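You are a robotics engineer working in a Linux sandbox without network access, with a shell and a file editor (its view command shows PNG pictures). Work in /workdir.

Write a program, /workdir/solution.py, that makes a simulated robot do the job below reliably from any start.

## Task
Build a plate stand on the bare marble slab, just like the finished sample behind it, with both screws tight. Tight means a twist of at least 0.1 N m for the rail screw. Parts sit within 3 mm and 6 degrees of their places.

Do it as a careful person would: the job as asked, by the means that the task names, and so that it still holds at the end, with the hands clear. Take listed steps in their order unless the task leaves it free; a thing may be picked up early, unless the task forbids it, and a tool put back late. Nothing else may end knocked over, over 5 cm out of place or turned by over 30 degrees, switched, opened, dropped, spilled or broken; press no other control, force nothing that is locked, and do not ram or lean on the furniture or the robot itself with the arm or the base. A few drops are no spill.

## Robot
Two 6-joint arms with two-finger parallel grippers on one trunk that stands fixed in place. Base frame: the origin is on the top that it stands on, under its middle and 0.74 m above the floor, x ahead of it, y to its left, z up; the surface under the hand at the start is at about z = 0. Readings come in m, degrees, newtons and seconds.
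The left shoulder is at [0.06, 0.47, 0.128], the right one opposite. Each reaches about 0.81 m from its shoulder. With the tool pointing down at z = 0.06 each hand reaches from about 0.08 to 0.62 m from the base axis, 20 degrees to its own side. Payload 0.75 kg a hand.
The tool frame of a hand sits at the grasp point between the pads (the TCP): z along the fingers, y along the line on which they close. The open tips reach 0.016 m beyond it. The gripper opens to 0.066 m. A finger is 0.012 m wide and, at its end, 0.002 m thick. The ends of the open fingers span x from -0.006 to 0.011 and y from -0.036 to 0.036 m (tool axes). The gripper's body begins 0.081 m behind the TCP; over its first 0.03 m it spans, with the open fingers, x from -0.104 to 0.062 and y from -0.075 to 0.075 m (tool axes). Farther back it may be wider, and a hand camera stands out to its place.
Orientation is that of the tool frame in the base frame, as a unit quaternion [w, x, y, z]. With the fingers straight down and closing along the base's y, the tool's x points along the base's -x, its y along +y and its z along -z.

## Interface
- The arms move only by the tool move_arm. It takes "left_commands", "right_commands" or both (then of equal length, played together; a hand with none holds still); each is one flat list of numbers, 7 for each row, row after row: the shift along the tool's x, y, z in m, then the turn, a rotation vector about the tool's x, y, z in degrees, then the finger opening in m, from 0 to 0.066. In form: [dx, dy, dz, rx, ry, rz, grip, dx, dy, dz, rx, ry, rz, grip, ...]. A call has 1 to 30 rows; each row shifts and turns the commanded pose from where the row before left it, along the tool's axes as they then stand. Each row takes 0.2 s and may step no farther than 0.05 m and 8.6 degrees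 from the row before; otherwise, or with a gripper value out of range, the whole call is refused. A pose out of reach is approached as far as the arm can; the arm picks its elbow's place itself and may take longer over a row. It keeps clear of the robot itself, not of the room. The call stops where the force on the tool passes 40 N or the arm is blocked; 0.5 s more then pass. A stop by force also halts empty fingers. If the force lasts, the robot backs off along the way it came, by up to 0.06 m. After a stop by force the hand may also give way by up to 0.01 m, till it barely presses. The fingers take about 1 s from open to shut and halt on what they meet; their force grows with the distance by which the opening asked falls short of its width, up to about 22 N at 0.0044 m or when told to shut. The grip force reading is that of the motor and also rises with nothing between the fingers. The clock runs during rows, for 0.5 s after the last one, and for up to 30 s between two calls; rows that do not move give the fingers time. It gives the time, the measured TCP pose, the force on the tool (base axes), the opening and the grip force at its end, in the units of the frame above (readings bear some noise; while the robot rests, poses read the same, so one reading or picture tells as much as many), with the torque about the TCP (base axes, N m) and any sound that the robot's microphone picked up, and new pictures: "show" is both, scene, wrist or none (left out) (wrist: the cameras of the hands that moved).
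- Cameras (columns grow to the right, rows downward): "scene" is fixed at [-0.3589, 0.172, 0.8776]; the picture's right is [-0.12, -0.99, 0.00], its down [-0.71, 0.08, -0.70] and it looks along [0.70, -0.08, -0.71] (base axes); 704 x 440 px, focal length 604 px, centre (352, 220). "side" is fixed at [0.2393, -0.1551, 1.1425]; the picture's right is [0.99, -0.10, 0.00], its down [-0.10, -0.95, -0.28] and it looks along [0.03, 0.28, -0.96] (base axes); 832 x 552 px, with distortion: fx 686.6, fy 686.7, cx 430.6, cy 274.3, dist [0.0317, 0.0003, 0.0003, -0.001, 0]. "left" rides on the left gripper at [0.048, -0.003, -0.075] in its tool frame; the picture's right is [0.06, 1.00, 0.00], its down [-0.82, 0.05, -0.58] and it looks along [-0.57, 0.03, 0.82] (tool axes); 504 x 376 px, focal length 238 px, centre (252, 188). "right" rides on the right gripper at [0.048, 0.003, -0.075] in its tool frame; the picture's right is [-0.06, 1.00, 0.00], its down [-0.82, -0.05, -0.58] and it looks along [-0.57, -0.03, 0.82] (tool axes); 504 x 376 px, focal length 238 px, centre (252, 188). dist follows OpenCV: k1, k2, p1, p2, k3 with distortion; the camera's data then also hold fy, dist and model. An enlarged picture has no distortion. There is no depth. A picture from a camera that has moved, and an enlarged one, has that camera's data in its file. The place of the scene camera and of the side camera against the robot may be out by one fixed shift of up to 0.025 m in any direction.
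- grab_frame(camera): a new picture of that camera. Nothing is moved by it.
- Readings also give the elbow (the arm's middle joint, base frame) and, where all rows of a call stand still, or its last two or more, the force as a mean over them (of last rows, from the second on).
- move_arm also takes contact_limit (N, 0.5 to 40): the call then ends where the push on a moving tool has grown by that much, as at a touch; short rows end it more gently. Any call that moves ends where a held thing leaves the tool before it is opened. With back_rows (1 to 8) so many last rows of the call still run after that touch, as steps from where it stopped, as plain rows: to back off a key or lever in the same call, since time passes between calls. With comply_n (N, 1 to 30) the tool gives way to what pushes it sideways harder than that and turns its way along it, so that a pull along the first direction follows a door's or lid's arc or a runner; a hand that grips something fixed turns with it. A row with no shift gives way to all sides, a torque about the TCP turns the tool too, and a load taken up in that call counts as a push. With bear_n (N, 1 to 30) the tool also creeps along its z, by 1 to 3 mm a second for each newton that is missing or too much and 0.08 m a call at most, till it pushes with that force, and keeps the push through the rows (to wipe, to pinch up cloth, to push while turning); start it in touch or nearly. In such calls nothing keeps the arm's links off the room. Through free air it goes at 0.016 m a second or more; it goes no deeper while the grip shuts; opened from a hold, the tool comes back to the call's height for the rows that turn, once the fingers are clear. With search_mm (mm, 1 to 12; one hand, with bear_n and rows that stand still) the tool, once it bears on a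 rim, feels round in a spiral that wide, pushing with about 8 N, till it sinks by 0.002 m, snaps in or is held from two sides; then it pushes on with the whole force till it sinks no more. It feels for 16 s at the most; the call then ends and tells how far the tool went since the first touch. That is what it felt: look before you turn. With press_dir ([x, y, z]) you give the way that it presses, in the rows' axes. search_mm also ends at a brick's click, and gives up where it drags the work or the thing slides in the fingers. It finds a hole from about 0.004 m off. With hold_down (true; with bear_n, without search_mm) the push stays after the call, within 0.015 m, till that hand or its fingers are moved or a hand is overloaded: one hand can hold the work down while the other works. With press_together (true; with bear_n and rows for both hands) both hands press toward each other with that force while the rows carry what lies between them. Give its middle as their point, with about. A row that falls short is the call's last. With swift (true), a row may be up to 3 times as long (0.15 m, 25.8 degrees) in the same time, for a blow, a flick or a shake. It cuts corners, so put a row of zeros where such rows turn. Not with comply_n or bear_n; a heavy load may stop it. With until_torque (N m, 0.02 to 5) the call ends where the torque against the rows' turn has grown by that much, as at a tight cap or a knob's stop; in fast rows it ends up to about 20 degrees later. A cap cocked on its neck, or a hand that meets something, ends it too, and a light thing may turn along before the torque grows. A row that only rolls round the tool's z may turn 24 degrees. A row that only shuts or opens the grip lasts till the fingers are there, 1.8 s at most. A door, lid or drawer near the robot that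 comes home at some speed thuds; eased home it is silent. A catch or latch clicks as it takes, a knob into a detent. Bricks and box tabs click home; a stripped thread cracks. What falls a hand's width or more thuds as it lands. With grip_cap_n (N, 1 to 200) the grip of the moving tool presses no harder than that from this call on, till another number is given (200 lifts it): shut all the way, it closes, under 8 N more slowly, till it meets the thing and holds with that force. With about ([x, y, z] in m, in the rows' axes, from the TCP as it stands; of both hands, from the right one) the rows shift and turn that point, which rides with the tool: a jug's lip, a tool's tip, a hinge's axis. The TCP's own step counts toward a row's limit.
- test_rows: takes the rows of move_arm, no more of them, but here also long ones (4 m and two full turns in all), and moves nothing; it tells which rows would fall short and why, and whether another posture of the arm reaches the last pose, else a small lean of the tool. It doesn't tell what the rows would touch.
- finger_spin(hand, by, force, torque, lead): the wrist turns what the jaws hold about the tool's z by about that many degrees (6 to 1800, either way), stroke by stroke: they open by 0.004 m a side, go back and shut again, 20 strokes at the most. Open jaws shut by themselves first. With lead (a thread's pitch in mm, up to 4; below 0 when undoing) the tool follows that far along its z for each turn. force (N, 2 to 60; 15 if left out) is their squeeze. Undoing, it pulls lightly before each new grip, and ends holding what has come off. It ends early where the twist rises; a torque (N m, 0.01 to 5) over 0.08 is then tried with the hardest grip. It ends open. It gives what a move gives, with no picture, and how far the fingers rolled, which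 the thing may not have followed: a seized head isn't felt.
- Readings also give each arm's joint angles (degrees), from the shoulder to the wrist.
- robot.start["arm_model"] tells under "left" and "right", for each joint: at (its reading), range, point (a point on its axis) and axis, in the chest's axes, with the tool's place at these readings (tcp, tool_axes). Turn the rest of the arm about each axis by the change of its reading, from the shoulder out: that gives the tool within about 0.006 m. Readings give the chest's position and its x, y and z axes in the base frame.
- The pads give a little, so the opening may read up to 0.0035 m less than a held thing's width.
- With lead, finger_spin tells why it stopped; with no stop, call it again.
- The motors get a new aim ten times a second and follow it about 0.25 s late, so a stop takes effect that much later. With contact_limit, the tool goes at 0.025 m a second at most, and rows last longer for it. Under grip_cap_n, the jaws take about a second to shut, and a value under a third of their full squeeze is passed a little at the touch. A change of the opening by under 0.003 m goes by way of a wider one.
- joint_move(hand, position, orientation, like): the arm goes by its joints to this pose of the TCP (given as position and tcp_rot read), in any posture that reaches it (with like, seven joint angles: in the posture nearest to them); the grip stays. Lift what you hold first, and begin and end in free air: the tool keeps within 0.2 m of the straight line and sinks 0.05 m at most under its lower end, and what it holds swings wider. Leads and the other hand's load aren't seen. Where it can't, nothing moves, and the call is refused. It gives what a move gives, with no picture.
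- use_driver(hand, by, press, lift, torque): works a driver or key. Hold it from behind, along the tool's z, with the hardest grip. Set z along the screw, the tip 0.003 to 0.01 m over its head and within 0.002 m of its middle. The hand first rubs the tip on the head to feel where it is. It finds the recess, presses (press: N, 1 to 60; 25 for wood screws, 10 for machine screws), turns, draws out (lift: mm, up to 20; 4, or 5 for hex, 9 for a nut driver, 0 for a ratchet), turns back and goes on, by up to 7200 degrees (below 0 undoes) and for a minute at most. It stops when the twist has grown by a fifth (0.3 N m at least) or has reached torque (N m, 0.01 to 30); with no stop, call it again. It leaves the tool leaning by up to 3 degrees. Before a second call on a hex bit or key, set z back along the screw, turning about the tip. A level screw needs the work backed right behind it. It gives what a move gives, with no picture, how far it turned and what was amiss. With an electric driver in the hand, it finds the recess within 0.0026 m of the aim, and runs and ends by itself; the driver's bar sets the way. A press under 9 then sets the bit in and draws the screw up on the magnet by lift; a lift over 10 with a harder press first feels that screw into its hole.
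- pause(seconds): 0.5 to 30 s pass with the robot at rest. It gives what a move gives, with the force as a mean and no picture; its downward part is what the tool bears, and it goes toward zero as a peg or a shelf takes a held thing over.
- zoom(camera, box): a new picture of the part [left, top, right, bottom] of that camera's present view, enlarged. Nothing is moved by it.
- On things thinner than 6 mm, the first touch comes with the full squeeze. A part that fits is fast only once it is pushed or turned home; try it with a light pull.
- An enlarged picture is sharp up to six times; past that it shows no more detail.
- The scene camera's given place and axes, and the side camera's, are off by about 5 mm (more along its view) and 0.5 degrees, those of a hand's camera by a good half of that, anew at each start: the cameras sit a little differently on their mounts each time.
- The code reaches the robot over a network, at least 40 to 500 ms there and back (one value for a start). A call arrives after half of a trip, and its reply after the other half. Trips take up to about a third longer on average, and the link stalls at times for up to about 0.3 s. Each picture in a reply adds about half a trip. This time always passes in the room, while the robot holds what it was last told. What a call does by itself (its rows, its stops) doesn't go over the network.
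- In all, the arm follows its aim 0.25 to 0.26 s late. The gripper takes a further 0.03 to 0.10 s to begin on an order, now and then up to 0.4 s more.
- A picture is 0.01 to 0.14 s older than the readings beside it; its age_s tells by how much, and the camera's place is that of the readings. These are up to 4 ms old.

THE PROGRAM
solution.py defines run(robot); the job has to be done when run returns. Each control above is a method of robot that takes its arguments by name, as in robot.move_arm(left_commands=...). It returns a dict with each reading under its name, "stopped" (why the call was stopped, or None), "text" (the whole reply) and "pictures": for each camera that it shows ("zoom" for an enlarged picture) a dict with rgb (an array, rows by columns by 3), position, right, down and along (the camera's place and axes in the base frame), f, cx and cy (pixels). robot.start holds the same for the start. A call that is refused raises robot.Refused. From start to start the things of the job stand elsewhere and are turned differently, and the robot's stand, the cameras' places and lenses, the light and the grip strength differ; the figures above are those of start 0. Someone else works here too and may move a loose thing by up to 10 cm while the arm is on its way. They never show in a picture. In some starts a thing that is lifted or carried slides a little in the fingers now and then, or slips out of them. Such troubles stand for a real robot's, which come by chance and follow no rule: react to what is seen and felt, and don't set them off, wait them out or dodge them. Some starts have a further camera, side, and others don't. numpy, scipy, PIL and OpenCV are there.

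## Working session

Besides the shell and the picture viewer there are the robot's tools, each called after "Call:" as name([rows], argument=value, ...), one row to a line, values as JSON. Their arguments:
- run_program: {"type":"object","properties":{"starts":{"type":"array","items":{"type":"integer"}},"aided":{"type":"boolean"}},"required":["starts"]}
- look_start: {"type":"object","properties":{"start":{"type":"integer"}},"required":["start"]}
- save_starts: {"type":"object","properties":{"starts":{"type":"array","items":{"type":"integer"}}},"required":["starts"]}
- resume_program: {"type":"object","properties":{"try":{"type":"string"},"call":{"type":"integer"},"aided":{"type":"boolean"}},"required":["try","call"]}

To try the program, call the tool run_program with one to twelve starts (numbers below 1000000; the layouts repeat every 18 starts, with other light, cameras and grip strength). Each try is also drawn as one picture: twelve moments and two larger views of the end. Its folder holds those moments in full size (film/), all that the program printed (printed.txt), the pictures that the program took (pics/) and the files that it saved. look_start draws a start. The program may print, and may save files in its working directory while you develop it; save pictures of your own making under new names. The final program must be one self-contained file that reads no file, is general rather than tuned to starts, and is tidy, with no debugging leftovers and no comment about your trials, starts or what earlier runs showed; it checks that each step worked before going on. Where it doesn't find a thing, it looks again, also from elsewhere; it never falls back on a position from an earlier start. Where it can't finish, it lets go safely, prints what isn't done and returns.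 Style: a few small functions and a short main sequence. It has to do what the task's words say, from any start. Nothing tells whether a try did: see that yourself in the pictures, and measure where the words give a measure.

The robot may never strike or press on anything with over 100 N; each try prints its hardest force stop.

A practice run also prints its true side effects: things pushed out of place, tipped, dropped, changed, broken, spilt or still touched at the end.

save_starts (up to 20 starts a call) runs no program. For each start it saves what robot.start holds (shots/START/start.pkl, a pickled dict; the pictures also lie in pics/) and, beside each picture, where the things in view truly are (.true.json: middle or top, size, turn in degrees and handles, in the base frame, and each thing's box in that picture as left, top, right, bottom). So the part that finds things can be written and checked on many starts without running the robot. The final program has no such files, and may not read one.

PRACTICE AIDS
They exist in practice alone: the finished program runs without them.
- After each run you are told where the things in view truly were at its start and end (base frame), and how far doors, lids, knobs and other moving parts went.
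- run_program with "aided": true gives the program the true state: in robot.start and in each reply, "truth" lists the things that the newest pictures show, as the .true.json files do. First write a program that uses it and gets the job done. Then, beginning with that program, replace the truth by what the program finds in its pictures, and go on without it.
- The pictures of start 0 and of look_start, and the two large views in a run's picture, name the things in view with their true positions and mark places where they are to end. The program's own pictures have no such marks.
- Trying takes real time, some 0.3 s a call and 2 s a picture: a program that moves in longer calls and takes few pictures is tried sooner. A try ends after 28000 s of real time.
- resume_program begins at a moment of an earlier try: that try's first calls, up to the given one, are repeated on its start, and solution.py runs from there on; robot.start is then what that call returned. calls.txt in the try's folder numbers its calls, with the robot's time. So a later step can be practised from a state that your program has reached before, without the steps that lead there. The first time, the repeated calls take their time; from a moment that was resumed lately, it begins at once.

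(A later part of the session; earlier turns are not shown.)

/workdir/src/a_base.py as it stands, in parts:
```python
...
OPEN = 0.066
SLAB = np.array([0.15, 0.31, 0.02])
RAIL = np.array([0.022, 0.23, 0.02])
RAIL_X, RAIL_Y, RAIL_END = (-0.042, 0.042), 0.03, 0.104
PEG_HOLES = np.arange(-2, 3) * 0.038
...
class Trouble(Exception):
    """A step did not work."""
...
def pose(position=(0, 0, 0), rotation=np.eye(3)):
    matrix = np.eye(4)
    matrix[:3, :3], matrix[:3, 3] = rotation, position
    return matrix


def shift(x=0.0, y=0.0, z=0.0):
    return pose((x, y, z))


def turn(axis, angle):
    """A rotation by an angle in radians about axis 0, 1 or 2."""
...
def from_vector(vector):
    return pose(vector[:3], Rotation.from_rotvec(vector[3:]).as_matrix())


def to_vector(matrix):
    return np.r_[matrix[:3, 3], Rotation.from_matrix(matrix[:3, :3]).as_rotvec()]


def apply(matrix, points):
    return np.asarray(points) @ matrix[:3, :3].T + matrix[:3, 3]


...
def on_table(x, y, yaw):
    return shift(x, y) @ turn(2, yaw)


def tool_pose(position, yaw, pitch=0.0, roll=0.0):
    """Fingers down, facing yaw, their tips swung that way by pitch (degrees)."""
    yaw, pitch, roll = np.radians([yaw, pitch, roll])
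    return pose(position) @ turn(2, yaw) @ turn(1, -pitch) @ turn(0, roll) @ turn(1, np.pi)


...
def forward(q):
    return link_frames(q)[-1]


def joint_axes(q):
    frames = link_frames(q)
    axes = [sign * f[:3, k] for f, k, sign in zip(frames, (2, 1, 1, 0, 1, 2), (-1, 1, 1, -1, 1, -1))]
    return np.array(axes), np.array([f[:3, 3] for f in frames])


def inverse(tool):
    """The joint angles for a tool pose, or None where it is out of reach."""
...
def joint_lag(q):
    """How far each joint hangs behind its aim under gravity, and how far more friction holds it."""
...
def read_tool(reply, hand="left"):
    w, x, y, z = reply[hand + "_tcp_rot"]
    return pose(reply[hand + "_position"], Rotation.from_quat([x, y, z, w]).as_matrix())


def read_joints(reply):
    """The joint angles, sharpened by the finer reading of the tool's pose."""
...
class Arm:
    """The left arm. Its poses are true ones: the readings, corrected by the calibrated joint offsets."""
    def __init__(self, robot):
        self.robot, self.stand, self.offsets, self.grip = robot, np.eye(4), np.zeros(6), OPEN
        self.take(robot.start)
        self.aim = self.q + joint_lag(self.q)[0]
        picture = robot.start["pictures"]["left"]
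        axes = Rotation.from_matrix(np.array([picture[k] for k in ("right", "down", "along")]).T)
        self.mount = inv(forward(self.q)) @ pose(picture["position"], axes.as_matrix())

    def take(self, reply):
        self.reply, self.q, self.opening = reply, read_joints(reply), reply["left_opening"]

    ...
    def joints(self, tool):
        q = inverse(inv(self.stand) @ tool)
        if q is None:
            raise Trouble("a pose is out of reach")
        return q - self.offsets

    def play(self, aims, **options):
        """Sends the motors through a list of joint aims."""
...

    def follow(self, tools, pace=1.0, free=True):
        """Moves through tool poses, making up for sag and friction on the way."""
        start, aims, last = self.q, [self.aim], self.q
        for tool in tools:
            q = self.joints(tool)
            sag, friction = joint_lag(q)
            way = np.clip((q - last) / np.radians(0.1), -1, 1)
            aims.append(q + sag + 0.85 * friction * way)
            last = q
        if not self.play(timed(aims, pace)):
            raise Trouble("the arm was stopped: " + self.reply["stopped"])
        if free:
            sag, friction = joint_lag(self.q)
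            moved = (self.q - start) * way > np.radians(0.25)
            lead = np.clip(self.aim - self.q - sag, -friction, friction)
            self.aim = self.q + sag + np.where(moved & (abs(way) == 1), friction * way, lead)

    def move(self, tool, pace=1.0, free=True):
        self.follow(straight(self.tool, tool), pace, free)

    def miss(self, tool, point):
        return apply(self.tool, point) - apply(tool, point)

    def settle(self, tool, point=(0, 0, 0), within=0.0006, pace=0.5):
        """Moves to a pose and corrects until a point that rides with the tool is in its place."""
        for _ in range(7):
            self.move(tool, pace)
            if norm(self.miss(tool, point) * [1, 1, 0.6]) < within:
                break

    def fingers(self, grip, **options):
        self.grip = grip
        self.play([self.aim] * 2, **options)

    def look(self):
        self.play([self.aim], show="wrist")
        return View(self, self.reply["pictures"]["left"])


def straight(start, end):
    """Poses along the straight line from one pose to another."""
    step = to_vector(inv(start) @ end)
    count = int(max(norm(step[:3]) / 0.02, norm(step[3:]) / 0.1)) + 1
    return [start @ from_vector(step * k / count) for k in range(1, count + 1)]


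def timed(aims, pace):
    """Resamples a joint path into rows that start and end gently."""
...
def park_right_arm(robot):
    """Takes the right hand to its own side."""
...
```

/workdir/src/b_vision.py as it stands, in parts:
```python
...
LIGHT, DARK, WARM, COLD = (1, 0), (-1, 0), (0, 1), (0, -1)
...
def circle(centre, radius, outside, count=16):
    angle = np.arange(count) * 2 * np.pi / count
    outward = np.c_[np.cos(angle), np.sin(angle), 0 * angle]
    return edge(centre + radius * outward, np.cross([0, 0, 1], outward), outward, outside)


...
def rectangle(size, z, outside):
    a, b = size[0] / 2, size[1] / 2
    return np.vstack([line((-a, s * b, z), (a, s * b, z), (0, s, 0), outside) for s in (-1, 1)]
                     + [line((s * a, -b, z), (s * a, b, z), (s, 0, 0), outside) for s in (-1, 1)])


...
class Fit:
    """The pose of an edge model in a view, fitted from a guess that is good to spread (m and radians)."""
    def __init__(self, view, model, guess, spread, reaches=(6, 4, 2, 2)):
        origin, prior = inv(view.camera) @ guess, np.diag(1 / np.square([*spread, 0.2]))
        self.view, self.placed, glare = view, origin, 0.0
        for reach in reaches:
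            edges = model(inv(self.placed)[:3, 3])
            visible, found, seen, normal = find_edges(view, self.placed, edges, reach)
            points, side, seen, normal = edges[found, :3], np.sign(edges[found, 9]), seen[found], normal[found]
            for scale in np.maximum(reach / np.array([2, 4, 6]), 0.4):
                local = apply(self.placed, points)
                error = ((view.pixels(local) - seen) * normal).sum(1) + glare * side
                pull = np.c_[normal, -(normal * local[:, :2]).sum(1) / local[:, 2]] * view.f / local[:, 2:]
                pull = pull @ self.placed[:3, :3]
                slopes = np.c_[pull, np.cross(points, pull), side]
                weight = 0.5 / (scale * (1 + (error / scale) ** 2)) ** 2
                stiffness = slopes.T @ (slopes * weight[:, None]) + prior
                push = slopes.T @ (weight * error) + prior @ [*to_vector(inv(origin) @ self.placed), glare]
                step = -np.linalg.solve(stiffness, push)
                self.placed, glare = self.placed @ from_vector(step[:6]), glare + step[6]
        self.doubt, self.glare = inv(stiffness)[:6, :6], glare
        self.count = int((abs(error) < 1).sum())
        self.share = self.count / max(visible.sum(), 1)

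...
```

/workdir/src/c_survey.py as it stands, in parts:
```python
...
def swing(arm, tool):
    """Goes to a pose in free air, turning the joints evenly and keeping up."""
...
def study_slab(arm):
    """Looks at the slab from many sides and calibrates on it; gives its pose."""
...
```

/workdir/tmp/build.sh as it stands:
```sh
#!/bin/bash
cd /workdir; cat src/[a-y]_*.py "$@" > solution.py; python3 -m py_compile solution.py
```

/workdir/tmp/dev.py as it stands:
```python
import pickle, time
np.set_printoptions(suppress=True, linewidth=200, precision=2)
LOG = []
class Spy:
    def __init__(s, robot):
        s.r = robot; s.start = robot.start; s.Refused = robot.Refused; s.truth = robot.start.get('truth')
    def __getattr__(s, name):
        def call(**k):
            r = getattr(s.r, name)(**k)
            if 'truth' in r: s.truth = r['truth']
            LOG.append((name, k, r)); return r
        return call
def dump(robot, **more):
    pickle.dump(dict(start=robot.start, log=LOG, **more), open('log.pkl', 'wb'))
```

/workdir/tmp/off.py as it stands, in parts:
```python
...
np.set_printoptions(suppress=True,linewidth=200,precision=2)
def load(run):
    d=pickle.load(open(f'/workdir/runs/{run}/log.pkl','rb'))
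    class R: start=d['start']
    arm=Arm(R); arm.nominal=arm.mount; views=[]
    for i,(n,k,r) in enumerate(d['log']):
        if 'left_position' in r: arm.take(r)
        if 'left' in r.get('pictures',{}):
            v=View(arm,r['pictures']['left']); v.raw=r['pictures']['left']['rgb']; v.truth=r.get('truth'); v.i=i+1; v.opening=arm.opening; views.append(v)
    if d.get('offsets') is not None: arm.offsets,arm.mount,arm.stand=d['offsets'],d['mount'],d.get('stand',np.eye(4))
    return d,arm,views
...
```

View /workdir/tmp/a.png

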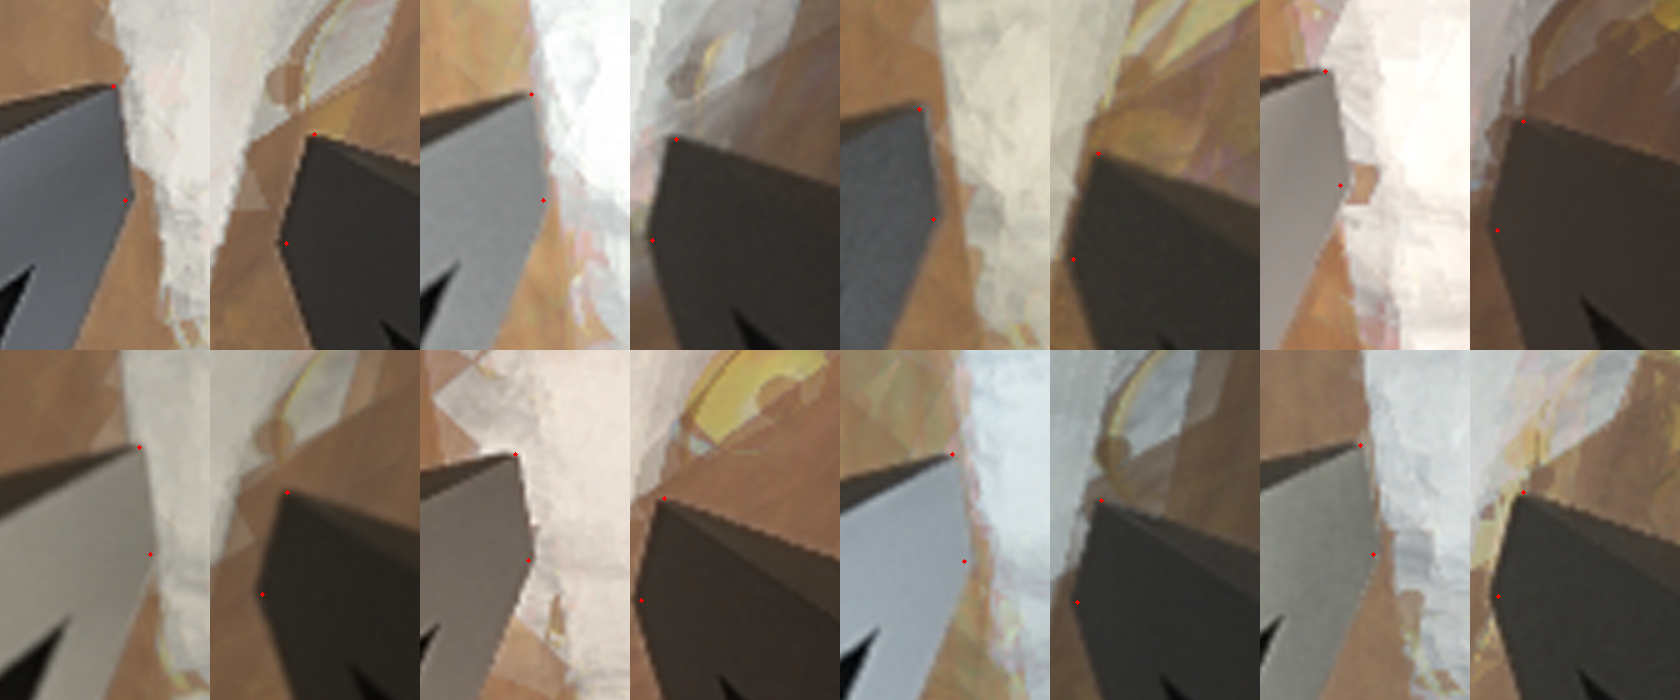

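```bash
cd /workdir; sed -i 's/np.sign(edges\[found, 9\])/np.sign(edges[found, 9:].sum(1))/' src/b_vision.py; cat > src/d_parts.py <<'E'
# ---------------------------------------------------------------- the parts

NEAR = np.repeat([0.003, 0.012], 3)


def rail_edges(eye):
    holes = [circle((0, y, RAIL[2]), 0.00515, WARM) for y in PEG_HOLES]
    ends = [circle((0, y, RAIL[2]), 0.0033, WARM, 12) for y in (-RAIL_END, RAIL_END)]
    return np.vstack([rectangle(RAIL, RAIL[2], COLD), *holes, *ends])


E
cat >> tmp/dev.py <<'E'
def things(robot, name): return [t for t in robot.truth if t['name'] == name]
def mm(v): return (np.array(v) * 1000).round(1)
def say(arm, tag, goal=None, point=(0, 0, 0)):
    r = arm.reply
    print(len(LOG), tag, 'miss', '' if goal is None else mm(arm.miss(goal, point)), 'F', r['left_ft_force'], 'op %.1f' % (arm.opening * 1000), r['left_gripper_force'], r['stopped'] or '', r.get('sound', ''))
def vec(M): e = to_vector(M); return np.r_[e[:3] * 1000, np.degrees(e[3:])].round(2)
E
cat > tmp/e2.py <<'E'
def run(robot):
    robot = Spy(robot); T0 = robot.truth
    park_right_arm(robot)
    arm = Arm(robot)
    slab = study_slab(arm); W = slab @ shift(-0.35)
    try:
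        for k, t in enumerate([t for t in T0 if t['name'] == 'beech rail']):
            yaw = (t['yaw'] - 90 + 90) % 180 - 90
            rail = W @ on_table(*t['centre'][:2], np.radians(yaw))
            hold = tool_pose((0, 0, 0.0205), -90) @ shift(-0.003)
            arm.grip = 0.05
            swing(arm, shift(z=0.16) @ rail @ hold); arm.move(shift(z=0.07) @ rail @ hold)
            f = Fit(arm.look(), rail_edges, rail, NEAR); print('rail', f.count, f.share, vec(inv(rail) @ f.pose)); rail = f.pose
            arm.grip = 0.04
            arm.settle(shift(z=0.025) @ rail @ hold); arm.move(rail @ hold, 0.5); say(arm, 'down', rail @ hold)
            arm.fingers(0); say(arm, 'shut', rail @ hold)
            arm.move(shift(z=0.12) @ rail @ hold, 0.6); say(arm, 'up')
            place = slab @ shift(RAIL_X[1 - k], RAIL_Y)
            swing(arm, shift(0, 0.0, 0.11) @ place @ hold); arm.move(shift(z=0.045) @ place @ hold)
            v = arm.look(); f = Fit(v, rail_edges, arm.tool @ inv(hold), NEAR); g = Fit(v, slab_edges, slab, NEAR)
            print('in hand', f.count, f.share, vec(hold @ inv(arm.tool) @ f.pose), np.sqrt(np.diag(f.doubt))*1000, 'slab', g.count, g.share, vec(inv(slab) @ g.pose), np.sqrt(np.diag(g.doubt))*1000)
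            hold = inv(f.pose) @ arm.tool; pin = apply(inv(hold), (0, -RAIL_END, 0))
            goal = shift(z=0.035) @ place @ hold; arm.settle(goal, pin, 0.0005); say(arm, 'over', goal, pin)
            for z in (0.032, 0.029, 0.025, 0.021, 0.018):
                goal = shift(z=z) @ place @ hold; arm.move(goal, 0.3, free=False); say(arm, z, goal, pin)
            v = arm.look(); f = Fit(v, rail_edges, arm.tool @ inv(hold), NEAR); print('placed', f.count, vec(inv(place) @ f.pose))
            arm.fingers(0.04); arm.move(shift(z=0.1) @ place @ hold); arm.grip = OPEN; arm.move(shift(0, 0.08, 0.1) @ place @ hold)
            v = arm.look(); f = Fit(v, rail_edges, shift(z=.02) @ place, NEAR); g = Fit(v, slab_edges, slab, NEAR); print('left', f.count, vec(inv(g.pose @ inv(slab) @ place) @ f.pose), things(robot, 'beech rail'))
            arm.move(shift(0, 0.08, 0.17) @ place @ hold)
    except Trouble as e:
        print(e)
    dump(robot, offsets=arm.offsets, mount=arm.mount, stand=arm.stand, slab=slab)
E
tmp/build.sh tmp/dev.py tmp/e2.py
```

```text
(no output)
```

Call:
run_program(starts=[0], aided=true)

```text
start 0: the program ran to its end; ended at 123 s after 80 calls; force stops 0; side effects: none; picture: runs/008_start0/film.png
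truly, at the start (base frame, m): beech rail middle [0.41, 0.314, 0.01], turned 90.0 degrees; short peg middle [0.198, 0.403, 0.039], turned 104.0 degrees; short peg middle [0.207, 0.368, 0.039], turned 104.0 degrees; short peg middle [0.216, 0.333, 0.039], turned 104.0 degrees; short peg middle [0.224, 0.298, 0.039], turned 104.0 degrees; short peg middle [0.233, 0.264, 0.039], turned 104.0 degrees; beech rail middle [0.556, 0.374, 0.01], turned -83.0 degrees; long peg middle [0.245, 0.415, 0.059], turned 104.0 degrees; long peg middle [0.254, 0.38, 0.059], turned 104.0 degrees; long peg middle [0.262, 0.345, 0.059], turned 104.0 degrees; long peg middle [0.271, 0.31, 0.059], turned 104.0 degrees; long peg middle [0.28, 0.275, 0.059], turned 104.0 degrees; cutlery beaker middle [0.487, 0.129, 0.043], turned -62.0 degrees; rail screw middle [0.243, 0.225, 0.022], turned 104.0 degrees; rail screw middle [0.289, 0.236, 0.022], turned 104.0 degrees; filter bowl middle [0.36, -0.428, 0.08], turned -90.0 degrees
truly, at the end (base frame, m): beech rail middle [0.393, 0.03, 0.028], turned 89.0 degrees; short peg middle [0.198, 0.403, 0.039], turned 104.0 degrees; short peg middle [0.207, 0.368, 0.039], turned 104.0 degrees; short peg middle [0.216, 0.333, 0.039], turned 104.0 degrees; short peg middle [0.224, 0.298, 0.039], turned 104.0 degrees; short peg middle [0.233, 0.264, 0.039], turned 104.0 degrees; beech rail middle [0.309, 0.027, 0.036], turned -90.0 degrees; long peg middle [0.245, 0.415, 0.059], turned 104.0 degrees; long peg middle [0.254, 0.38, 0.059], turned 104.0 degrees; long peg middle [0.262, 0.345, 0.059], turned 104.0 degrees; long peg middle [0.271, 0.31, 0.059], turned 104.0 degrees; long peg middle [0.28, 0.275, 0.059], turned 104.0 degrees; cutlery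 beaker middle [0.487, 0.129, 0.043], turned -62.0 degrees; rail screw middle [0.243, 0.225, 0.022], turned 104.0 degrees; rail screw middle [0.289, 0.236, 0.022], turned 104.0 degrees; filter bowl middle [0.36, -0.428, 0.08], turned -90.0 degrees
 0.47 [ 0.   -0.19 -0.17  2.67  1.37  3.77] [-2.5 -0.6  2.1  4.  -1.4 -1. ] [ 0.34 -0.01] -0.68
rail 154 0.9447852760736196 [ 0.41 -0.28  2.58  0.11  0.04 -0.32]
26 down miss [-0.3 -0.3  1.8] F [1.0, -1.0, 2.4] op 39.9 0.1  
27 shut miss [-0.9  0.1 -0.2] F [-0.9, 0.2, 3.3] op 21.6 22.1  
28 up miss  F [0.6, -0.1, -5.2] op 21.6 21.9  
in hand 127 0.8819444444444444 [-0.09  0.07 -0.07 -0.03 -0.12  0.17] [0.19 0.07 0.13 1.45 9.71 0.61] slab 45 0.8035714285714286 [-0.37 -0.06 -0.45 -0.08  0.04 -0.03] [0.14 2.21 0.38 6.49 8.46 2.08]
35 over miss [-0.2 -0.1 -0.1] F [1.5, -3.0, -0.5] op 21.6 21.6  
36 0.032 miss [-0.5  0.2 -0. ] F [-4.1, 8.1, 0.2] op 21.6 21.9  
37 0.029 miss [ 0.1 -0.6  3.3] F [-1.3, 1.8, 1.0] op 21.6 21.8  
38 0.025 miss [-0.1  0.6  1.3] F [2.3, -3.7, 2.4] op 21.6 22.2  
39 0.021 miss [ 0.5 -0.3  5.6] F [-2.0, 2.6, 3.5] op 21.6 21.6  
40 0.018 miss [ 0.4 -0.3  6.1] F [1.5, -1.1, 4.4] op 21.6 21.5  
placed 129 [ 0.67 -0.42 23.06 -1.44 -0.46 -0.44]
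left 198 [ 0.7  -0.37 20.11  0.06  0.22 -0.53] [{'name': 'beech rail', 'centre': [0.393, 0.03, 0.028], 'size': [0.23, 0.022, 0.02], 'yaw': 89.0, 'tilt': 0, 'foot_top_z': [0.018, 0.038]}, {'name': 'beech rail', 'centre': [0.556, 0.374, 0.01], 'size': [0.23, 0.022, 0.02], 'yaw': -83.0, 'tilt': 0, 'foot_top_z': [0.0, 0.02]}]
rail 152 0.926829268292683 [ 1.07 -0.84  2.75 -0.01 -0.05  0.3 ]
57 down miss [ 0.2 -0.2  2.6] F [1.1, 0.2, 3.0] op 39.7 0.1  
58 shut miss [-0.  -0.3  1.1] F [-1.9, 0.5, 4.2] op 21.6 22.2  
59 up miss  F [1.7, 0.4, -5.1] op 21.6 22.2  
in hand 122 0.8413793103448276 [-0.13  0.22 -1.07 -0.04 -0.02  0.13] [0.19 0.07 0.13 1.59 9.7  0.61] slab 26 0.6341463414634146 [-0.01 -0.21 -0.01 -0.09 -0.05  0.05] [0.27 2.23 0.47 6.24 9.14 4.56]
69 over miss [ 0.5 -0.5  0.3] F [4.1, -7.8, -1.1] op 21.6 22.5  
70 0.032 miss [ 0.8 -1.8  3.7] F [1.8, -0.7, 2.3] op 21.6 22.0  
71 0.029 miss [ 0.5 -1.8  4.6] F [0.8, -2.2, 2.9] op 21.6 22.1  
72 0.025 miss [ 0.8 -2.1  6.4] F [0.8, -0.5, 3.7] op 21.6 22.3  
73 0.021 miss [ 0.9 -2.5  7.8] F [1.8, -3.0, 10.8] op 21.6 21.7  
74 0.018 miss [ 1.  -2.5 11. ] F [-2.3, 4.8, 10.9] op 21.6 22.4  
placed 98 [ 1.22 -2.98 27.77 -3.21 -0.48 -0.36]
left 149 [ 1.35 -2.4  25.58 -1.27  0.13 -0.27] [{'name': 'beech rail', 'centre': [0.393, 0.03, 0.028], 'size': [0.23, 0.022, 0.02], 'yaw': 89.0, 'tilt': 0, 'foot_top_z': [0.018, 0.038]}, {'name': 'beech rail', 'centre': [0.309, 0.027, 0.036], 'size': [0.23, 0.022, 0.02], 'yaw': -90.0, 'tilt': 4, 'foot_top_z': [0.018, 0.053]}]
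```

```bash
cd /workdir; sed -i 's/SLAB = np.array(\[0.15, 0.31, 0.02\])/SLAB = np.array([0.15, 0.31, 0.018])/' src/a_base.py; cat >> tmp/off.py <<'E'
def commands(d):
    t=read_tool(d['start']); C=tool_pose(t[:3,3]+[0,0,.004],0); out=[]
    global JOINT_LOW
    JOINT_LOW=JOINT_LOW-.3
    for n,k,r in d['log']:
        if n=='move_arm' and 'left_commands' in k:
            for x in np.reshape(k['left_commands'],(-1,7)): C=C@from_vector(np.r_[x[:3],np.radians(x[3:6])])
        out.append(C)
    return out
E
cat > tmp/an18.py <<'E'
exec(open('/workdir/tmp/off.py').read())
d,arm,V=load('008_start0'); C=commands(d); Q=[read_joints(r) for n,k,r in d['log']]
for i in list(range(29,38))+list(range(60,72)):
    c,c0=inverse(C[i]),inverse(C[i-1]); sag,h=joint_lag(Q[i])
    print(i+1,len(d['log'][i][1]['left_commands'])//7,'dc',np.degrees(c-c0),'dq',np.degrees(Q[i]-Q[i-1]),'lead',np.degrees(c-Q[i]-sag))
print(np.degrees(h),np.degrees(Q[70]))
E
python3 tmp/an18.py
```

```text
30 4 dc [ -0.75   0.6   12.12  -0.01 -12.32  -0.12] dq [ -0.57   1.05  10.64   0.   -11.72   0.  ] lead [-0.21  0.75  0.61  0.1  -0.04  0.21]
31 1 dc [-0.  0.  0.  0.  0. -0.] dq [ 0.01  0.07 -0.02 -0.03  0.02  0.  ] lead [-0.22  0.68  0.63  0.13 -0.05  0.2 ]
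32 3 dc [ 0.3   0.12  1.32  0.25 -1.33 -0.39] dq [-0.01  0.62  0.61  0.18 -0.7  -0.24] lead [ 0.09  0.18  1.34  0.2  -0.68  0.06]
33 3 dc [ 0.11 -2.16  0.69 -0.28 -0.62  0.25] dq [ 0.   -0.41  0.79 -0.07 -0.63  0.23] lead [ 0.19 -1.57  1.25 -0.01 -0.68  0.08]
34 3 dc [ 0.11  0.84 -0.47  0.13  0.1  -0.24] dq [ 0.01 -0.12  0.07  0.04 -0.29 -0.28] lead [ 0.28 -0.61  0.7   0.08 -0.28  0.11]
35 3 dc [ 0.09  0.89 -0.31 -0.07  0.39  0.44] dq [ 0.16  0.01  0.16 -0.02  0.05  0.25] lead [0.21 0.27 0.23 0.03 0.05 0.29]
36 3 dc [-0.24  0.13  1.05  0.03 -0.84 -0.48] dq [-0.01  0.04  0.49  0.   -0.53 -0.09] lead [-0.02  0.35  0.79  0.06 -0.26 -0.1 ]
37 3 dc [ 0.01  0.12 -0.16 -0.   -0.47  0.07] dq [ 0.01 -0.01  0.01 -0.04 -0.27  0.01] lead [-0.02  0.49  0.62  0.1  -0.47 -0.04]
38 3 dc [-0.02  0.18  0.94  0.07 -0.62 -0.01] dq [-0.03  0.04  1.06 -0.07 -1.03  0.01] lead [-0.01  0.63  0.5   0.25 -0.05 -0.07]
61 4 dc [ -0.28   2.72   8.61  -0.06 -10.82   0.4 ] dq [ -0.09   1.96   7.95  -0.09 -10.2    0.78] lead [ 0.25  0.95  0.63  0.03 -0.72  0.32]
62 1 dc [ 0.  0. -0.  0.  0.  0.] dq [-0.    0.03  0.04  0.   -0.08  0.  ] lead [ 0.25  0.92  0.59  0.03 -0.64  0.32]
63 3 dc [ 0.06  0.94  0.32  0.01 -1.6  -0.82] dq [ 0.02  0.73  0.92 -0.02 -2.31 -0.48] lead [ 0.3   1.14 -0.01  0.05  0.08 -0.01]
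64 3 dc [-0.03  0.18 -1.48  0.03  1.3   0.19] dq [ 0.02  0.19 -0.62 -0.02  0.79 -0.  ] lead [ 0.25  1.13 -0.87  0.11  0.59  0.17]
65 3 dc [-0.04 -0.01  0.93  0.04 -0.48  0.  ] dq [-0.    0.26 -0.03 -0.1   0.08  0.08] lead [0.22 0.87 0.09 0.25 0.02 0.09]
66 3 dc [ 0.   -1.74  0.07  0.12 -0.13 -0.11] dq [ 0.04 -0.01  0.02  0.2   0.03 -0.2 ] lead [ 0.18 -0.86  0.15  0.18 -0.13  0.18]
67 3 dc [-0.06 -0.   -0.01 -0.29 -0.11  0.27] dq [ 0.   -0.06  0.01 -0.07 -0.02  0.01] lead [ 0.12 -0.81  0.13 -0.04 -0.22  0.43]
68 3 dc [-0.01  0.18 -0.06  0.12 -0.09  0.08] dq [ 0.   -0.01 -0.03 -0.   -0.   -0.  ] lead [ 0.11 -0.61  0.1   0.08 -0.31  0.52]
69 3 dc [-0.    0.11  0.08  0.   -0.09  0.08] dq [ 0.02 -0.02 -0.02 -0.11 -0.09  0.51] lead [ 0.09 -0.48  0.2   0.19 -0.32  0.09]
70 4 dc [-0.03  1.38  0.31  0.17 -0.45 -0.73] dq [-0.06 -0.02  0.1   0.09 -0.52 -0.4 ] lead [ 0.12  0.92  0.42  0.27 -0.25 -0.25]
71 3 dc [ 0.09  0.19  0.26 -0.14 -0.45  0.15] dq [ 0.03  0.03  0.43  0.   -0.58  0.02] lead [ 0.18  1.08  0.25  0.12 -0.11 -0.11]
72 3 dc [-0.05  0.26  0.34 -0.01 -0.6  -0.02] dq [-0.02  0.04  0.46 -0.01 -0.77 -0.05] lead [ 0.15  1.3   0.13  0.13  0.06 -0.09]
[0.2  0.87 0.5  0.2  0.3  0.18] [ 62.2   35.28  71.99  -2.89  71.21 -32.35]
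```

```bash
cd /workdir; python3 - <<'E'
s=open('src/a_base.py').read()
i=s.index('    def follow('); j=s.index('    def fingers(')
s=s[:i]+'''    def anchor(self):
        """Tells the motors an absolute aim, here in free air, so that later rows start from a known pose."""
        self.aim = self.q + joint_lag(self.q)[0]
        tool = forward(self.aim)
        x, y, z, w = map(float, Rotation.from_matrix(tool[:3, :3]).as_quat())
        self.take(self.robot.joint_move(hand="left", position=tool[:3, 3].tolist(), orientation=[w, x, y, z],
                                        like=self.reply["left_joint angles"]))

    def drive(self, aims, pace):
        if not self.play(timed([self.aim, *aims], pace)):
            raise Trouble("the arm was stopped: " + self.reply["stopped"])

    def follow(self, tools, pace=1.0):
        """Moves through tool poses, making up for sag and friction on the way."""
        path = [self.q] + [self.joints(tool) for tool in tools]
        lags = [joint_lag(q) for q in path[1:]]
        self.drive([q + sag + friction * np.clip((q - before) / np.radians(0.1), -1, 1)
                    for before, q, (sag, friction) in zip(path, path[1:], lags)], pace)

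    def move(self, tool, pace=1.0):
        self.follow(straight(self.tool, tool), pace)

    def slopes(self, point):
        """How a point that rides with the tool moves for each joint's turn."""
        axes, pivots = joint_axes(self.q + self.offsets)
        return np.cross(axes, apply(self.tool, point) - apply(self.stand, pivots)).T

    def nudge(self, change, rows=4):
        """Turns some joints a little, while friction holds the others where they are."""
        sag, friction = joint_lag(self.q)
        way, lead = np.sign(change), self.aim - self.q - sag
        first = self.q + sag + way * np.clip(way * lead, 0.8 * friction, 2 * friction)
        self.play([first + change * k / rows for k in range(1, rows + 1)])

    def drift(self, point, target):
        """How far beside the target a point would come down if the shoulder alone lowered it."""
        miss, down = apply(self.tool, point) - target, self.slopes(point)[:, 1]
        return (miss - down * miss[2] / down[2])[:2]

    def line_up(self, point, target, within=0.0004):
        """Steers a point over its target with the wrist, whose joints have the least play."""
        for _ in range(8):
            drift, slopes = self.drift(point, target), self.slopes(point)[:2, 3:5]
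            if norm(drift) < within:
                break
            change = np.zeros(6)
            change[3:5] = np.linalg.solve(slopes, -drift)
            change[3:5] *= abs(change[3:5]) * norm(slopes, axis=0) > 0.6 * within
            self.nudge(change)

    def dip(self, point, z):
        """Lowers a point to height z by the shoulder alone; gives how far it stays above that."""
        change = np.zeros(6)
        change[1] = (z - apply(self.tool, point)[2]) / self.slopes(point)[2, 1]
        self.nudge(change)
        return apply(self.tool, point)[2] - z

    def miss(self, tool, point):
        return apply(self.tool, point) - apply(tool, point)

'''+s[j:]
s=s.replace("        self.aim = self.q + joint_lag(self.q)[0]\n        picture","        picture").replace('''axes.as_matrix())
''','''axes.as_matrix())
        self.anchor()
''',1)
open('src/a_base.py','w').write(s)
s=open('tmp/off.py').read()
s=s.replace("def load(run):","Arm.anchor=lambda s:None\ndef load(run):")
s=s.replace("        out.append(C)","        if n=='joint_move': w,x,y,z=k['orientation']; C=pose(k['position'],Rotation.from_quat([x,y,z,w]).as_matrix())\n        out.append(C)")
open('tmp/off.py','w').write(s)
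E
cat > tmp/e3.py <<'E'
def run(robot):
    robot = Spy(robot)
    park_right_arm(robot)
    arm = Arm(robot); print(robot.start['left_position'], arm.reply['left_position'], arm.reply['clock'], arm.reply['text'][:80])
    rng = np.random.default_rng(0); pt = np.array([0, 0, .04])
    for P, yaw, pitch in (((.39, .03, .13), -90, 0), ((.39, -.045, .13), -65, 25), ((.31, .13, .13), -60, 0), ((.25, .3, .18), -90, 0)):
        swing(arm, tool_pose(np.add(P, [0, 0, .03]), yaw, pitch)); o = []
        for i in range(6):
            goal = tool_pose(P + rng.uniform(-.01, .01, 3) * [1, 1, 0], yaw, pitch); tg = apply(goal, pt)
            arm.move(shift(z=.03) @ goal); arm.move(shift(z=.005) @ goal, .3); m = arm.miss(shift(z=.005) @ goal, pt); n = len(LOG)
            arm.line_up(pt, tg); n = len(LOG) - n; d0 = arm.drift(pt, tg)
            e = arm.dip(pt, tg[2]); d1 = arm.drift(pt, tg)
            print(mm(m), n, mm(d0), mm(d1), mm(e), end=' | ' if i % 2 == 0 else '\n')
        print()
        arm.move(shift(z=.03) @ goal)
    dump(robot)
E
tmp/build.sh tmp/dev.py tmp/e3.py
```

```text
(no output)
```

Call:
run_program(starts=[2,9], aided=true)

```text
start 2: the program crashed; ended at 39 s after 22 calls; force stops 0; side effects: none; picture: runs/009_start2/film.png
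truly, at the start (base frame, m): beech rail middle [0.082, 0.241, 0.01], turned -112.0 degrees; short peg middle [0.299, 0.454, 0.039], turned 87.0 degrees; short peg middle [0.298, 0.418, 0.039], turned 87.0 degrees; short peg middle [0.296, 0.382, 0.039], turned 87.0 degrees; short peg middle [0.294, 0.346, 0.039], turned 87.0 degrees; short peg middle [0.292, 0.31, 0.039], turned 87.0 degrees; beech rail middle [0.464, 0.287, 0.01], turned -106.0 degrees; long peg middle [0.347, 0.451, 0.059], turned 87.0 degrees; long peg middle [0.345, 0.416, 0.059], turned 87.0 degrees; long peg middle [0.344, 0.38, 0.059], turned 87.0 degrees; long peg middle [0.342, 0.344, 0.059], turned 87.0 degrees; long peg middle [0.34, 0.308, 0.059], turned 87.0 degrees; cutlery beaker middle [0.491, 0.096, 0.043], turned 83.0 degrees; rail screw middle [0.29, 0.27, 0.022], turned 87.0 degrees; rail screw middle [0.338, 0.268, 0.022], turned 87.0 degrees; filter bowl middle [0.36, -0.428, 0.08], turned -90.0 degrees
truly, at the end (base frame, m): beech rail middle [0.082, 0.241, 0.01], turned -112.0 degrees; short peg middle [0.299, 0.454, 0.039], turned 87.0 degrees; short peg middle [0.298, 0.418, 0.039], turned 87.0 degrees; short peg middle [0.296, 0.382, 0.039], turned 87.0 degrees; short peg middle [0.294, 0.346, 0.039], turned 87.0 degrees; short peg middle [0.292, 0.31, 0.039], turned 87.0 degrees; beech rail middle [0.464, 0.287, 0.01], turned -106.0 degrees; long peg middle [0.347, 0.451, 0.059], turned 87.0 degrees; long peg middle [0.345, 0.416, 0.059], turned 87.0 degrees; long peg middle [0.344, 0.38, 0.059], turned 87.0 degrees; long peg middle [0.342, 0.344, 0.059], turned 87.0 degrees; long peg middle [0.34, 0.308, 0.059], turned 87.0 degrees; cutlery beaker middle [0.491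, 0.096, 0.043], turned 83.0 degrees; rail screw middle [0.29, 0.27, 0.022], turned 87.0 degrees; rail screw middle [0.338, 0.268, 0.022], turned 87.0 degrees; filter bowl middle [0.36, -0.428, 0.08], turned -90.0 degrees
[0.3307, 0.4167, 0.3055] [0.3307, 0.4167, 0.3055] 0.9 clock: 0.9
left_position: [0.3307, 0.4167, 0.3055]
left_tcp_rot: [-0.005, 0.0, 1
[ 0.3 -0.3 -1.4] 0 [ 0.2 -0.1] [ 0.6 -1.3] -0.2 | [ 0.2 -0.4  0.5] 0 [-0.  -0.1] [ 0.8 -1.3] 3.2
[-0.4  0.1 -0.7] 6 [0.1 0.2] [-0.1 -0.7] 0.8 | [ 0.7  0.2 -0.8] 2 [ 0.2 -0.2] [ 0.4 -0.9] 0.1
Traceback (most recent call last):
  File "solution.py", line 566, in run
    arm.move(shift(z=.03) @ goal); arm.move(shift(z=.005) @ goal, .3); m = arm.miss(shift(z=.005) @ goal, pt); n = len(LOG)
    ~~~~~~~~^^^^^^^^^^^^^^^^^^^^^
  File "solution.py", line 203, in move
    self.follow(straight(self.tool, tool), pace)
    ~~~~~~~~~~~^^^^^^^^^^^^^^^^^^^^^^^^^^^^^^^^^
  File "solution.py", line 197, in follow
    path = [self.q] + [self.joints(tool) for tool in tools]
                       ~~~~~~~~~~~^^^^^^
  File "solution.py", line 168, in joints
    raise Trouble("a pose is out of reach")
<run_path>.Trouble: a pose is out of reach

start 9: the program crashed; ended at 44 s after 24 calls; force stops 0; side effects: none; picture: runs/009_start9/film.png
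truly, at the start (base frame, m): beech rail middle [0.312, 0.397, 0.01], turned -97.0 degrees; short peg middle [0.075, 0.361, 0.039], turned 91.0 degrees; short peg middle [0.075, 0.325, 0.039], turned 91.0 degrees; short peg middle [0.075, 0.289, 0.039], turned 91.0 degrees; short peg middle [0.076, 0.253, 0.039], turned 91.0 degrees; short peg middle [0.076, 0.217, 0.039], turned 91.0 degrees; beech rail middle [0.402, 0.431, 0.01], turned -92.0 degrees; long peg middle [0.123, 0.361, 0.059], turned 91.0 degrees; long peg middle [0.123, 0.325, 0.059], turned 91.0 degrees; long peg middle [0.123, 0.289, 0.059], turned 91.0 degrees; long peg middle [0.124, 0.253, 0.059], turned 91.0 degrees; long peg middle [0.124, 0.217, 0.059], turned 91.0 degrees; cutlery beaker middle [0.389, 0.232, 0.043], turned -122.0 degrees; rail screw middle [0.077, 0.177, 0.022], turned 91.0 degrees; rail screw middle [0.125, 0.177, 0.022], turned 91.0 degrees; filter bowl middle [0.26, -0.482, 0.08], turned 13.0 degrees
truly, at the end (base frame, m): beech rail middle [0.312, 0.397, 0.01], turned -97.0 degrees; short peg middle [0.075, 0.361, 0.039], turned 91.0 degrees; short peg middle [0.075, 0.325, 0.039], turned 91.0 degrees; short peg middle [0.075, 0.289, 0.039], turned 91.0 degrees; short peg middle [0.076, 0.253, 0.039], turned 91.0 degrees; short peg middle [0.076, 0.217, 0.039], turned 91.0 degrees; beech rail middle [0.402, 0.431, 0.01], turned -92.0 degrees; long peg middle [0.123, 0.361, 0.059], turned 91.0 degrees; long peg middle [0.123, 0.325, 0.059], turned 91.0 degrees; long peg middle [0.123, 0.289, 0.059], turned 91.0 degrees; long peg middle [0.124, 0.253, 0.059], turned 91.0 degrees; long peg middle [0.124, 0.217, 0.059], turned 91.0 degrees; cutlery beaker middle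 [0.389, 0.232, 0.043], turned -122.0 degrees; rail screw middle [0.077, 0.177, 0.022], turned 91.0 degrees; rail screw middle [0.125, 0.177, 0.022], turned 91.0 degrees; cross screwdriver middle [0.406, 0.071, 0.015], turned -78.0 degrees
[0.2841, 0.3075, 0.3041] [0.2842, 0.3076, 0.3042] 1.0 clock: 1.0
left_position: [0.2842, 0.3076, 0.3042]
left_tcp_rot: [-0.004, 0.001,
[ 0.2 -0.7  0.3] 1 [-0.3  0. ] [ 0.3 -0.2] -1.4 | [-0.4  0.5  0.2] 1 [ 0.1 -0.2] [ 0.5 -0.2] -0.9
[1.1 0.1 2.5] 1 [0.4 0. ] [0.1 0.3] -0.3 | [-0.7 -0.9  0.4] 7 [ 0.1 -0.3] [-0.2  0.1] 2.5
Traceback (most recent call last):
  File "solution.py", line 566, in run
    arm.move(shift(z=.03) @ goal); arm.move(shift(z=.005) @ goal, .3); m = arm.miss(shift(z=.005) @ goal, pt); n = len(LOG)
    ~~~~~~~~^^^^^^^^^^^^^^^^^^^^^
  File "solution.py", line 203, in move
    self.follow(straight(self.tool, tool), pace)
    ~~~~~~~~~~~^^^^^^^^^^^^^^^^^^^^^^^^^^^^^^^^^
  File "solution.py", line 197, in follow
    path = [self.q] + [self.joints(tool) for tool in tools]
                       ~~~~~~~~~~~^^^^^^
  File "solution.py", line 168, in joints
    raise Trouble("a pose is out of reach")
<run_path>.Trouble: a pose is out of reach
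```

```bash
cd /workdir; cat > tmp/e3.py <<'E'
def run(robot):
    robot = Spy(robot)
    park_right_arm(robot)
    arm = Arm(robot); A=[]
    play=arm.play
    def spy(aims,**k):
        r=play(aims,**k); A.append((tag,arm.aim,arm.q)); return r
    arm.play=spy
    rng = np.random.default_rng(0); pt = np.array([0, 0, .04])
    for P, yaw, pitch in (((.39, .03, .13), -90, 20), ((.39, -.045, .13), -65, 30), ((.31, .13, .13), -60, 0)):
        tag='swing'; swing(arm, tool_pose(np.add(P, [0, 0, .03]), yaw, pitch)); o = []
        for i in range(8):
            goal = tool_pose(P + rng.uniform(-.01, .01, 3) * [1, 1, 0], yaw, pitch); tg = apply(goal, pt)
            tag='up'; arm.move(shift(z=.03) @ goal); tag='down'; arm.move(shift(z=.005) @ goal, .3); m = arm.miss(shift(z=.005) @ goal, pt); n = len(LOG)
            tag='line'; arm.line_up(pt, tg); n = len(LOG) - n; d0 = arm.drift(pt, tg)
            tag='dip'; e = arm.dip(pt, tg[2]); d1 = arm.drift(pt, tg)
            print(mm(m), n, mm(d0), mm(d1), mm(e), end=' | ' if i % 2 == 0 else '\n')
        print()
        tag='up'; arm.move(shift(z=.03) @ goal)
    dump(robot,A=A)
E
tmp/build.sh tmp/dev.py tmp/e3.py
```

```text
(no output)
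```

Call:
run_program(starts=[2], aided=true)

```text
start 2: the program ran to its end; ended at 339 s after 193 calls; force stops 0; side effects: none; picture: runs/010_start2/film.png
truly, at the start (base frame, m): beech rail middle [0.082, 0.241, 0.01], turned -112.0 degrees; short peg middle [0.299, 0.454, 0.039], turned 87.0 degrees; short peg middle [0.298, 0.418, 0.039], turned 87.0 degrees; short peg middle [0.296, 0.382, 0.039], turned 87.0 degrees; short peg middle [0.294, 0.346, 0.039], turned 87.0 degrees; short peg middle [0.292, 0.31, 0.039], turned 87.0 degrees; beech rail middle [0.464, 0.287, 0.01], turned -106.0 degrees; long peg middle [0.347, 0.451, 0.059], turned 87.0 degrees; long peg middle [0.345, 0.416, 0.059], turned 87.0 degrees; long peg middle [0.344, 0.38, 0.059], turned 87.0 degrees; long peg middle [0.342, 0.344, 0.059], turned 87.0 degrees; long peg middle [0.34, 0.308, 0.059], turned 87.0 degrees; cutlery beaker middle [0.491, 0.096, 0.043], turned 83.0 degrees; rail screw middle [0.29, 0.27, 0.022], turned 87.0 degrees; rail screw middle [0.338, 0.268, 0.022], turned 87.0 degrees; filter bowl middle [0.36, -0.428, 0.08], turned -90.0 degrees
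truly, at the end (base frame, m): beech rail middle [0.082, 0.241, 0.01], turned -112.0 degrees; short peg middle [0.299, 0.454, 0.039], turned 87.0 degrees; short peg middle [0.298, 0.418, 0.039], turned 87.0 degrees; short peg middle [0.296, 0.382, 0.039], turned 87.0 degrees; short peg middle [0.294, 0.346, 0.039], turned 87.0 degrees; short peg middle [0.292, 0.31, 0.039], turned 87.0 degrees; beech rail middle [0.464, 0.287, 0.01], turned -106.0 degrees; long peg middle [0.347, 0.451, 0.059], turned 87.0 degrees; long peg middle [0.345, 0.416, 0.059], turned 87.0 degrees; long peg middle [0.344, 0.38, 0.059], turned 87.0 degrees; long peg middle [0.342, 0.344, 0.059], turned 87.0 degrees; long peg middle [0.34, 0.308, 0.059], turned 87.0 degrees; cutlery beaker middle [0.491, 0.096, 0.043], turned 83.0 degrees; rail screw middle [0.29, 0.27, 0.022], turned 87.0 degrees; rail screw middle [0.338, 0.268, 0.022], turned 87.0 degrees; filter bowl middle [0.36, -0.428, 0.08], turned -90.0 degrees
[-0.  -0.8 -1.9] 1 [0.3 0.2] [-0.4  0.5] 0.5 | [ 1.  -0.8  0.4] 1 [-0.2 -0.2] [ 0.2 -0.6] 1.4
[ 0.2 -0.6 -1.2] 4 [ 0.2 -0.1] [ 0.2 -0.3] 0.9 | [ 0.7 -1.3  0.2] 7 [ 0.2 -0.3] [ 0.9 -1.4] 4.6
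[-0.3 -0.1 -2.5] 0 [-0.4  0. ] [-0.2  0. ] -1.0 | [-0.8 -0.7  0.2] 8 [0.3 1.2] [0.4 1. ] 0.5
[-0.1 -0.8 -0.6] 3 [-0. -0.] [ 0.3 -0.6] 2.9 | [-0.4 -1.3  0. ] 6 [ 0.1 -0.3] [-0.5 -2. ] 2.1

[-0.4 -2.4 -1.4] 5 [-0.2 -0.2] [-0.7 -1. ] 0.9 | [-0.9 -2.7 -0.1] 8 [-0.3 -0.6] [-0.1 -1.7] 3.1
[-1.4 -2.7 -0.1] 7 [-0.  -0.3] [ 0.1 -1.2] 2.4 | [-0.9 -1.9  1.3] 8 [-0.3  0.4] [ 0.2 -0.4] 3.7
[-0.1 -1.   0.3] 8 [-0.8  0.4] [-0.4  0. ] 3.2 | [ 0.2 -1.1  0.1] 1 [-0.3  0. ] [-0.5  0.1] 3.0
[-0.1 -1.7  0.7] 2 [-0.2  0.3] [-0.3 -0.2] 1.8 | [-0.6 -1.2  1.7] 2 [ 0.2 -0.3] [ 0.9 -1.1] 3.4

[-0.8  0.3 -1. ] 3 [-0.3  0.1] [-0.7  0.9] -0.2 | [-1.2 -0.  -0.2] 2 [-0.1  0.3] [-0.4  0.4] 0.7
[-0.9  0.2  0.1] 8 [-0.3 -0.5] [-0.1 -0.6] 1.4 | [-1.1  0.   0.4] 4 [-0.   0.2] [-0.5  0.3] 1.0
[-0.7 -1.3 -1.1] 6 [-0.1  0.1] [ 0.3 -0.4] 2.4 | [-0.3 -0.1  1.3] 6 [-0.3 -0.1] [-0.4 -0.2] 2.5
[-1.3  1.5  0.9] 6 [-0.1  0.3] [-0.1 -0. ] 2.3 | [-0.3  0.7 -0.6] 8 [0.6 0.5] [0.6 0.2] -0.2
```

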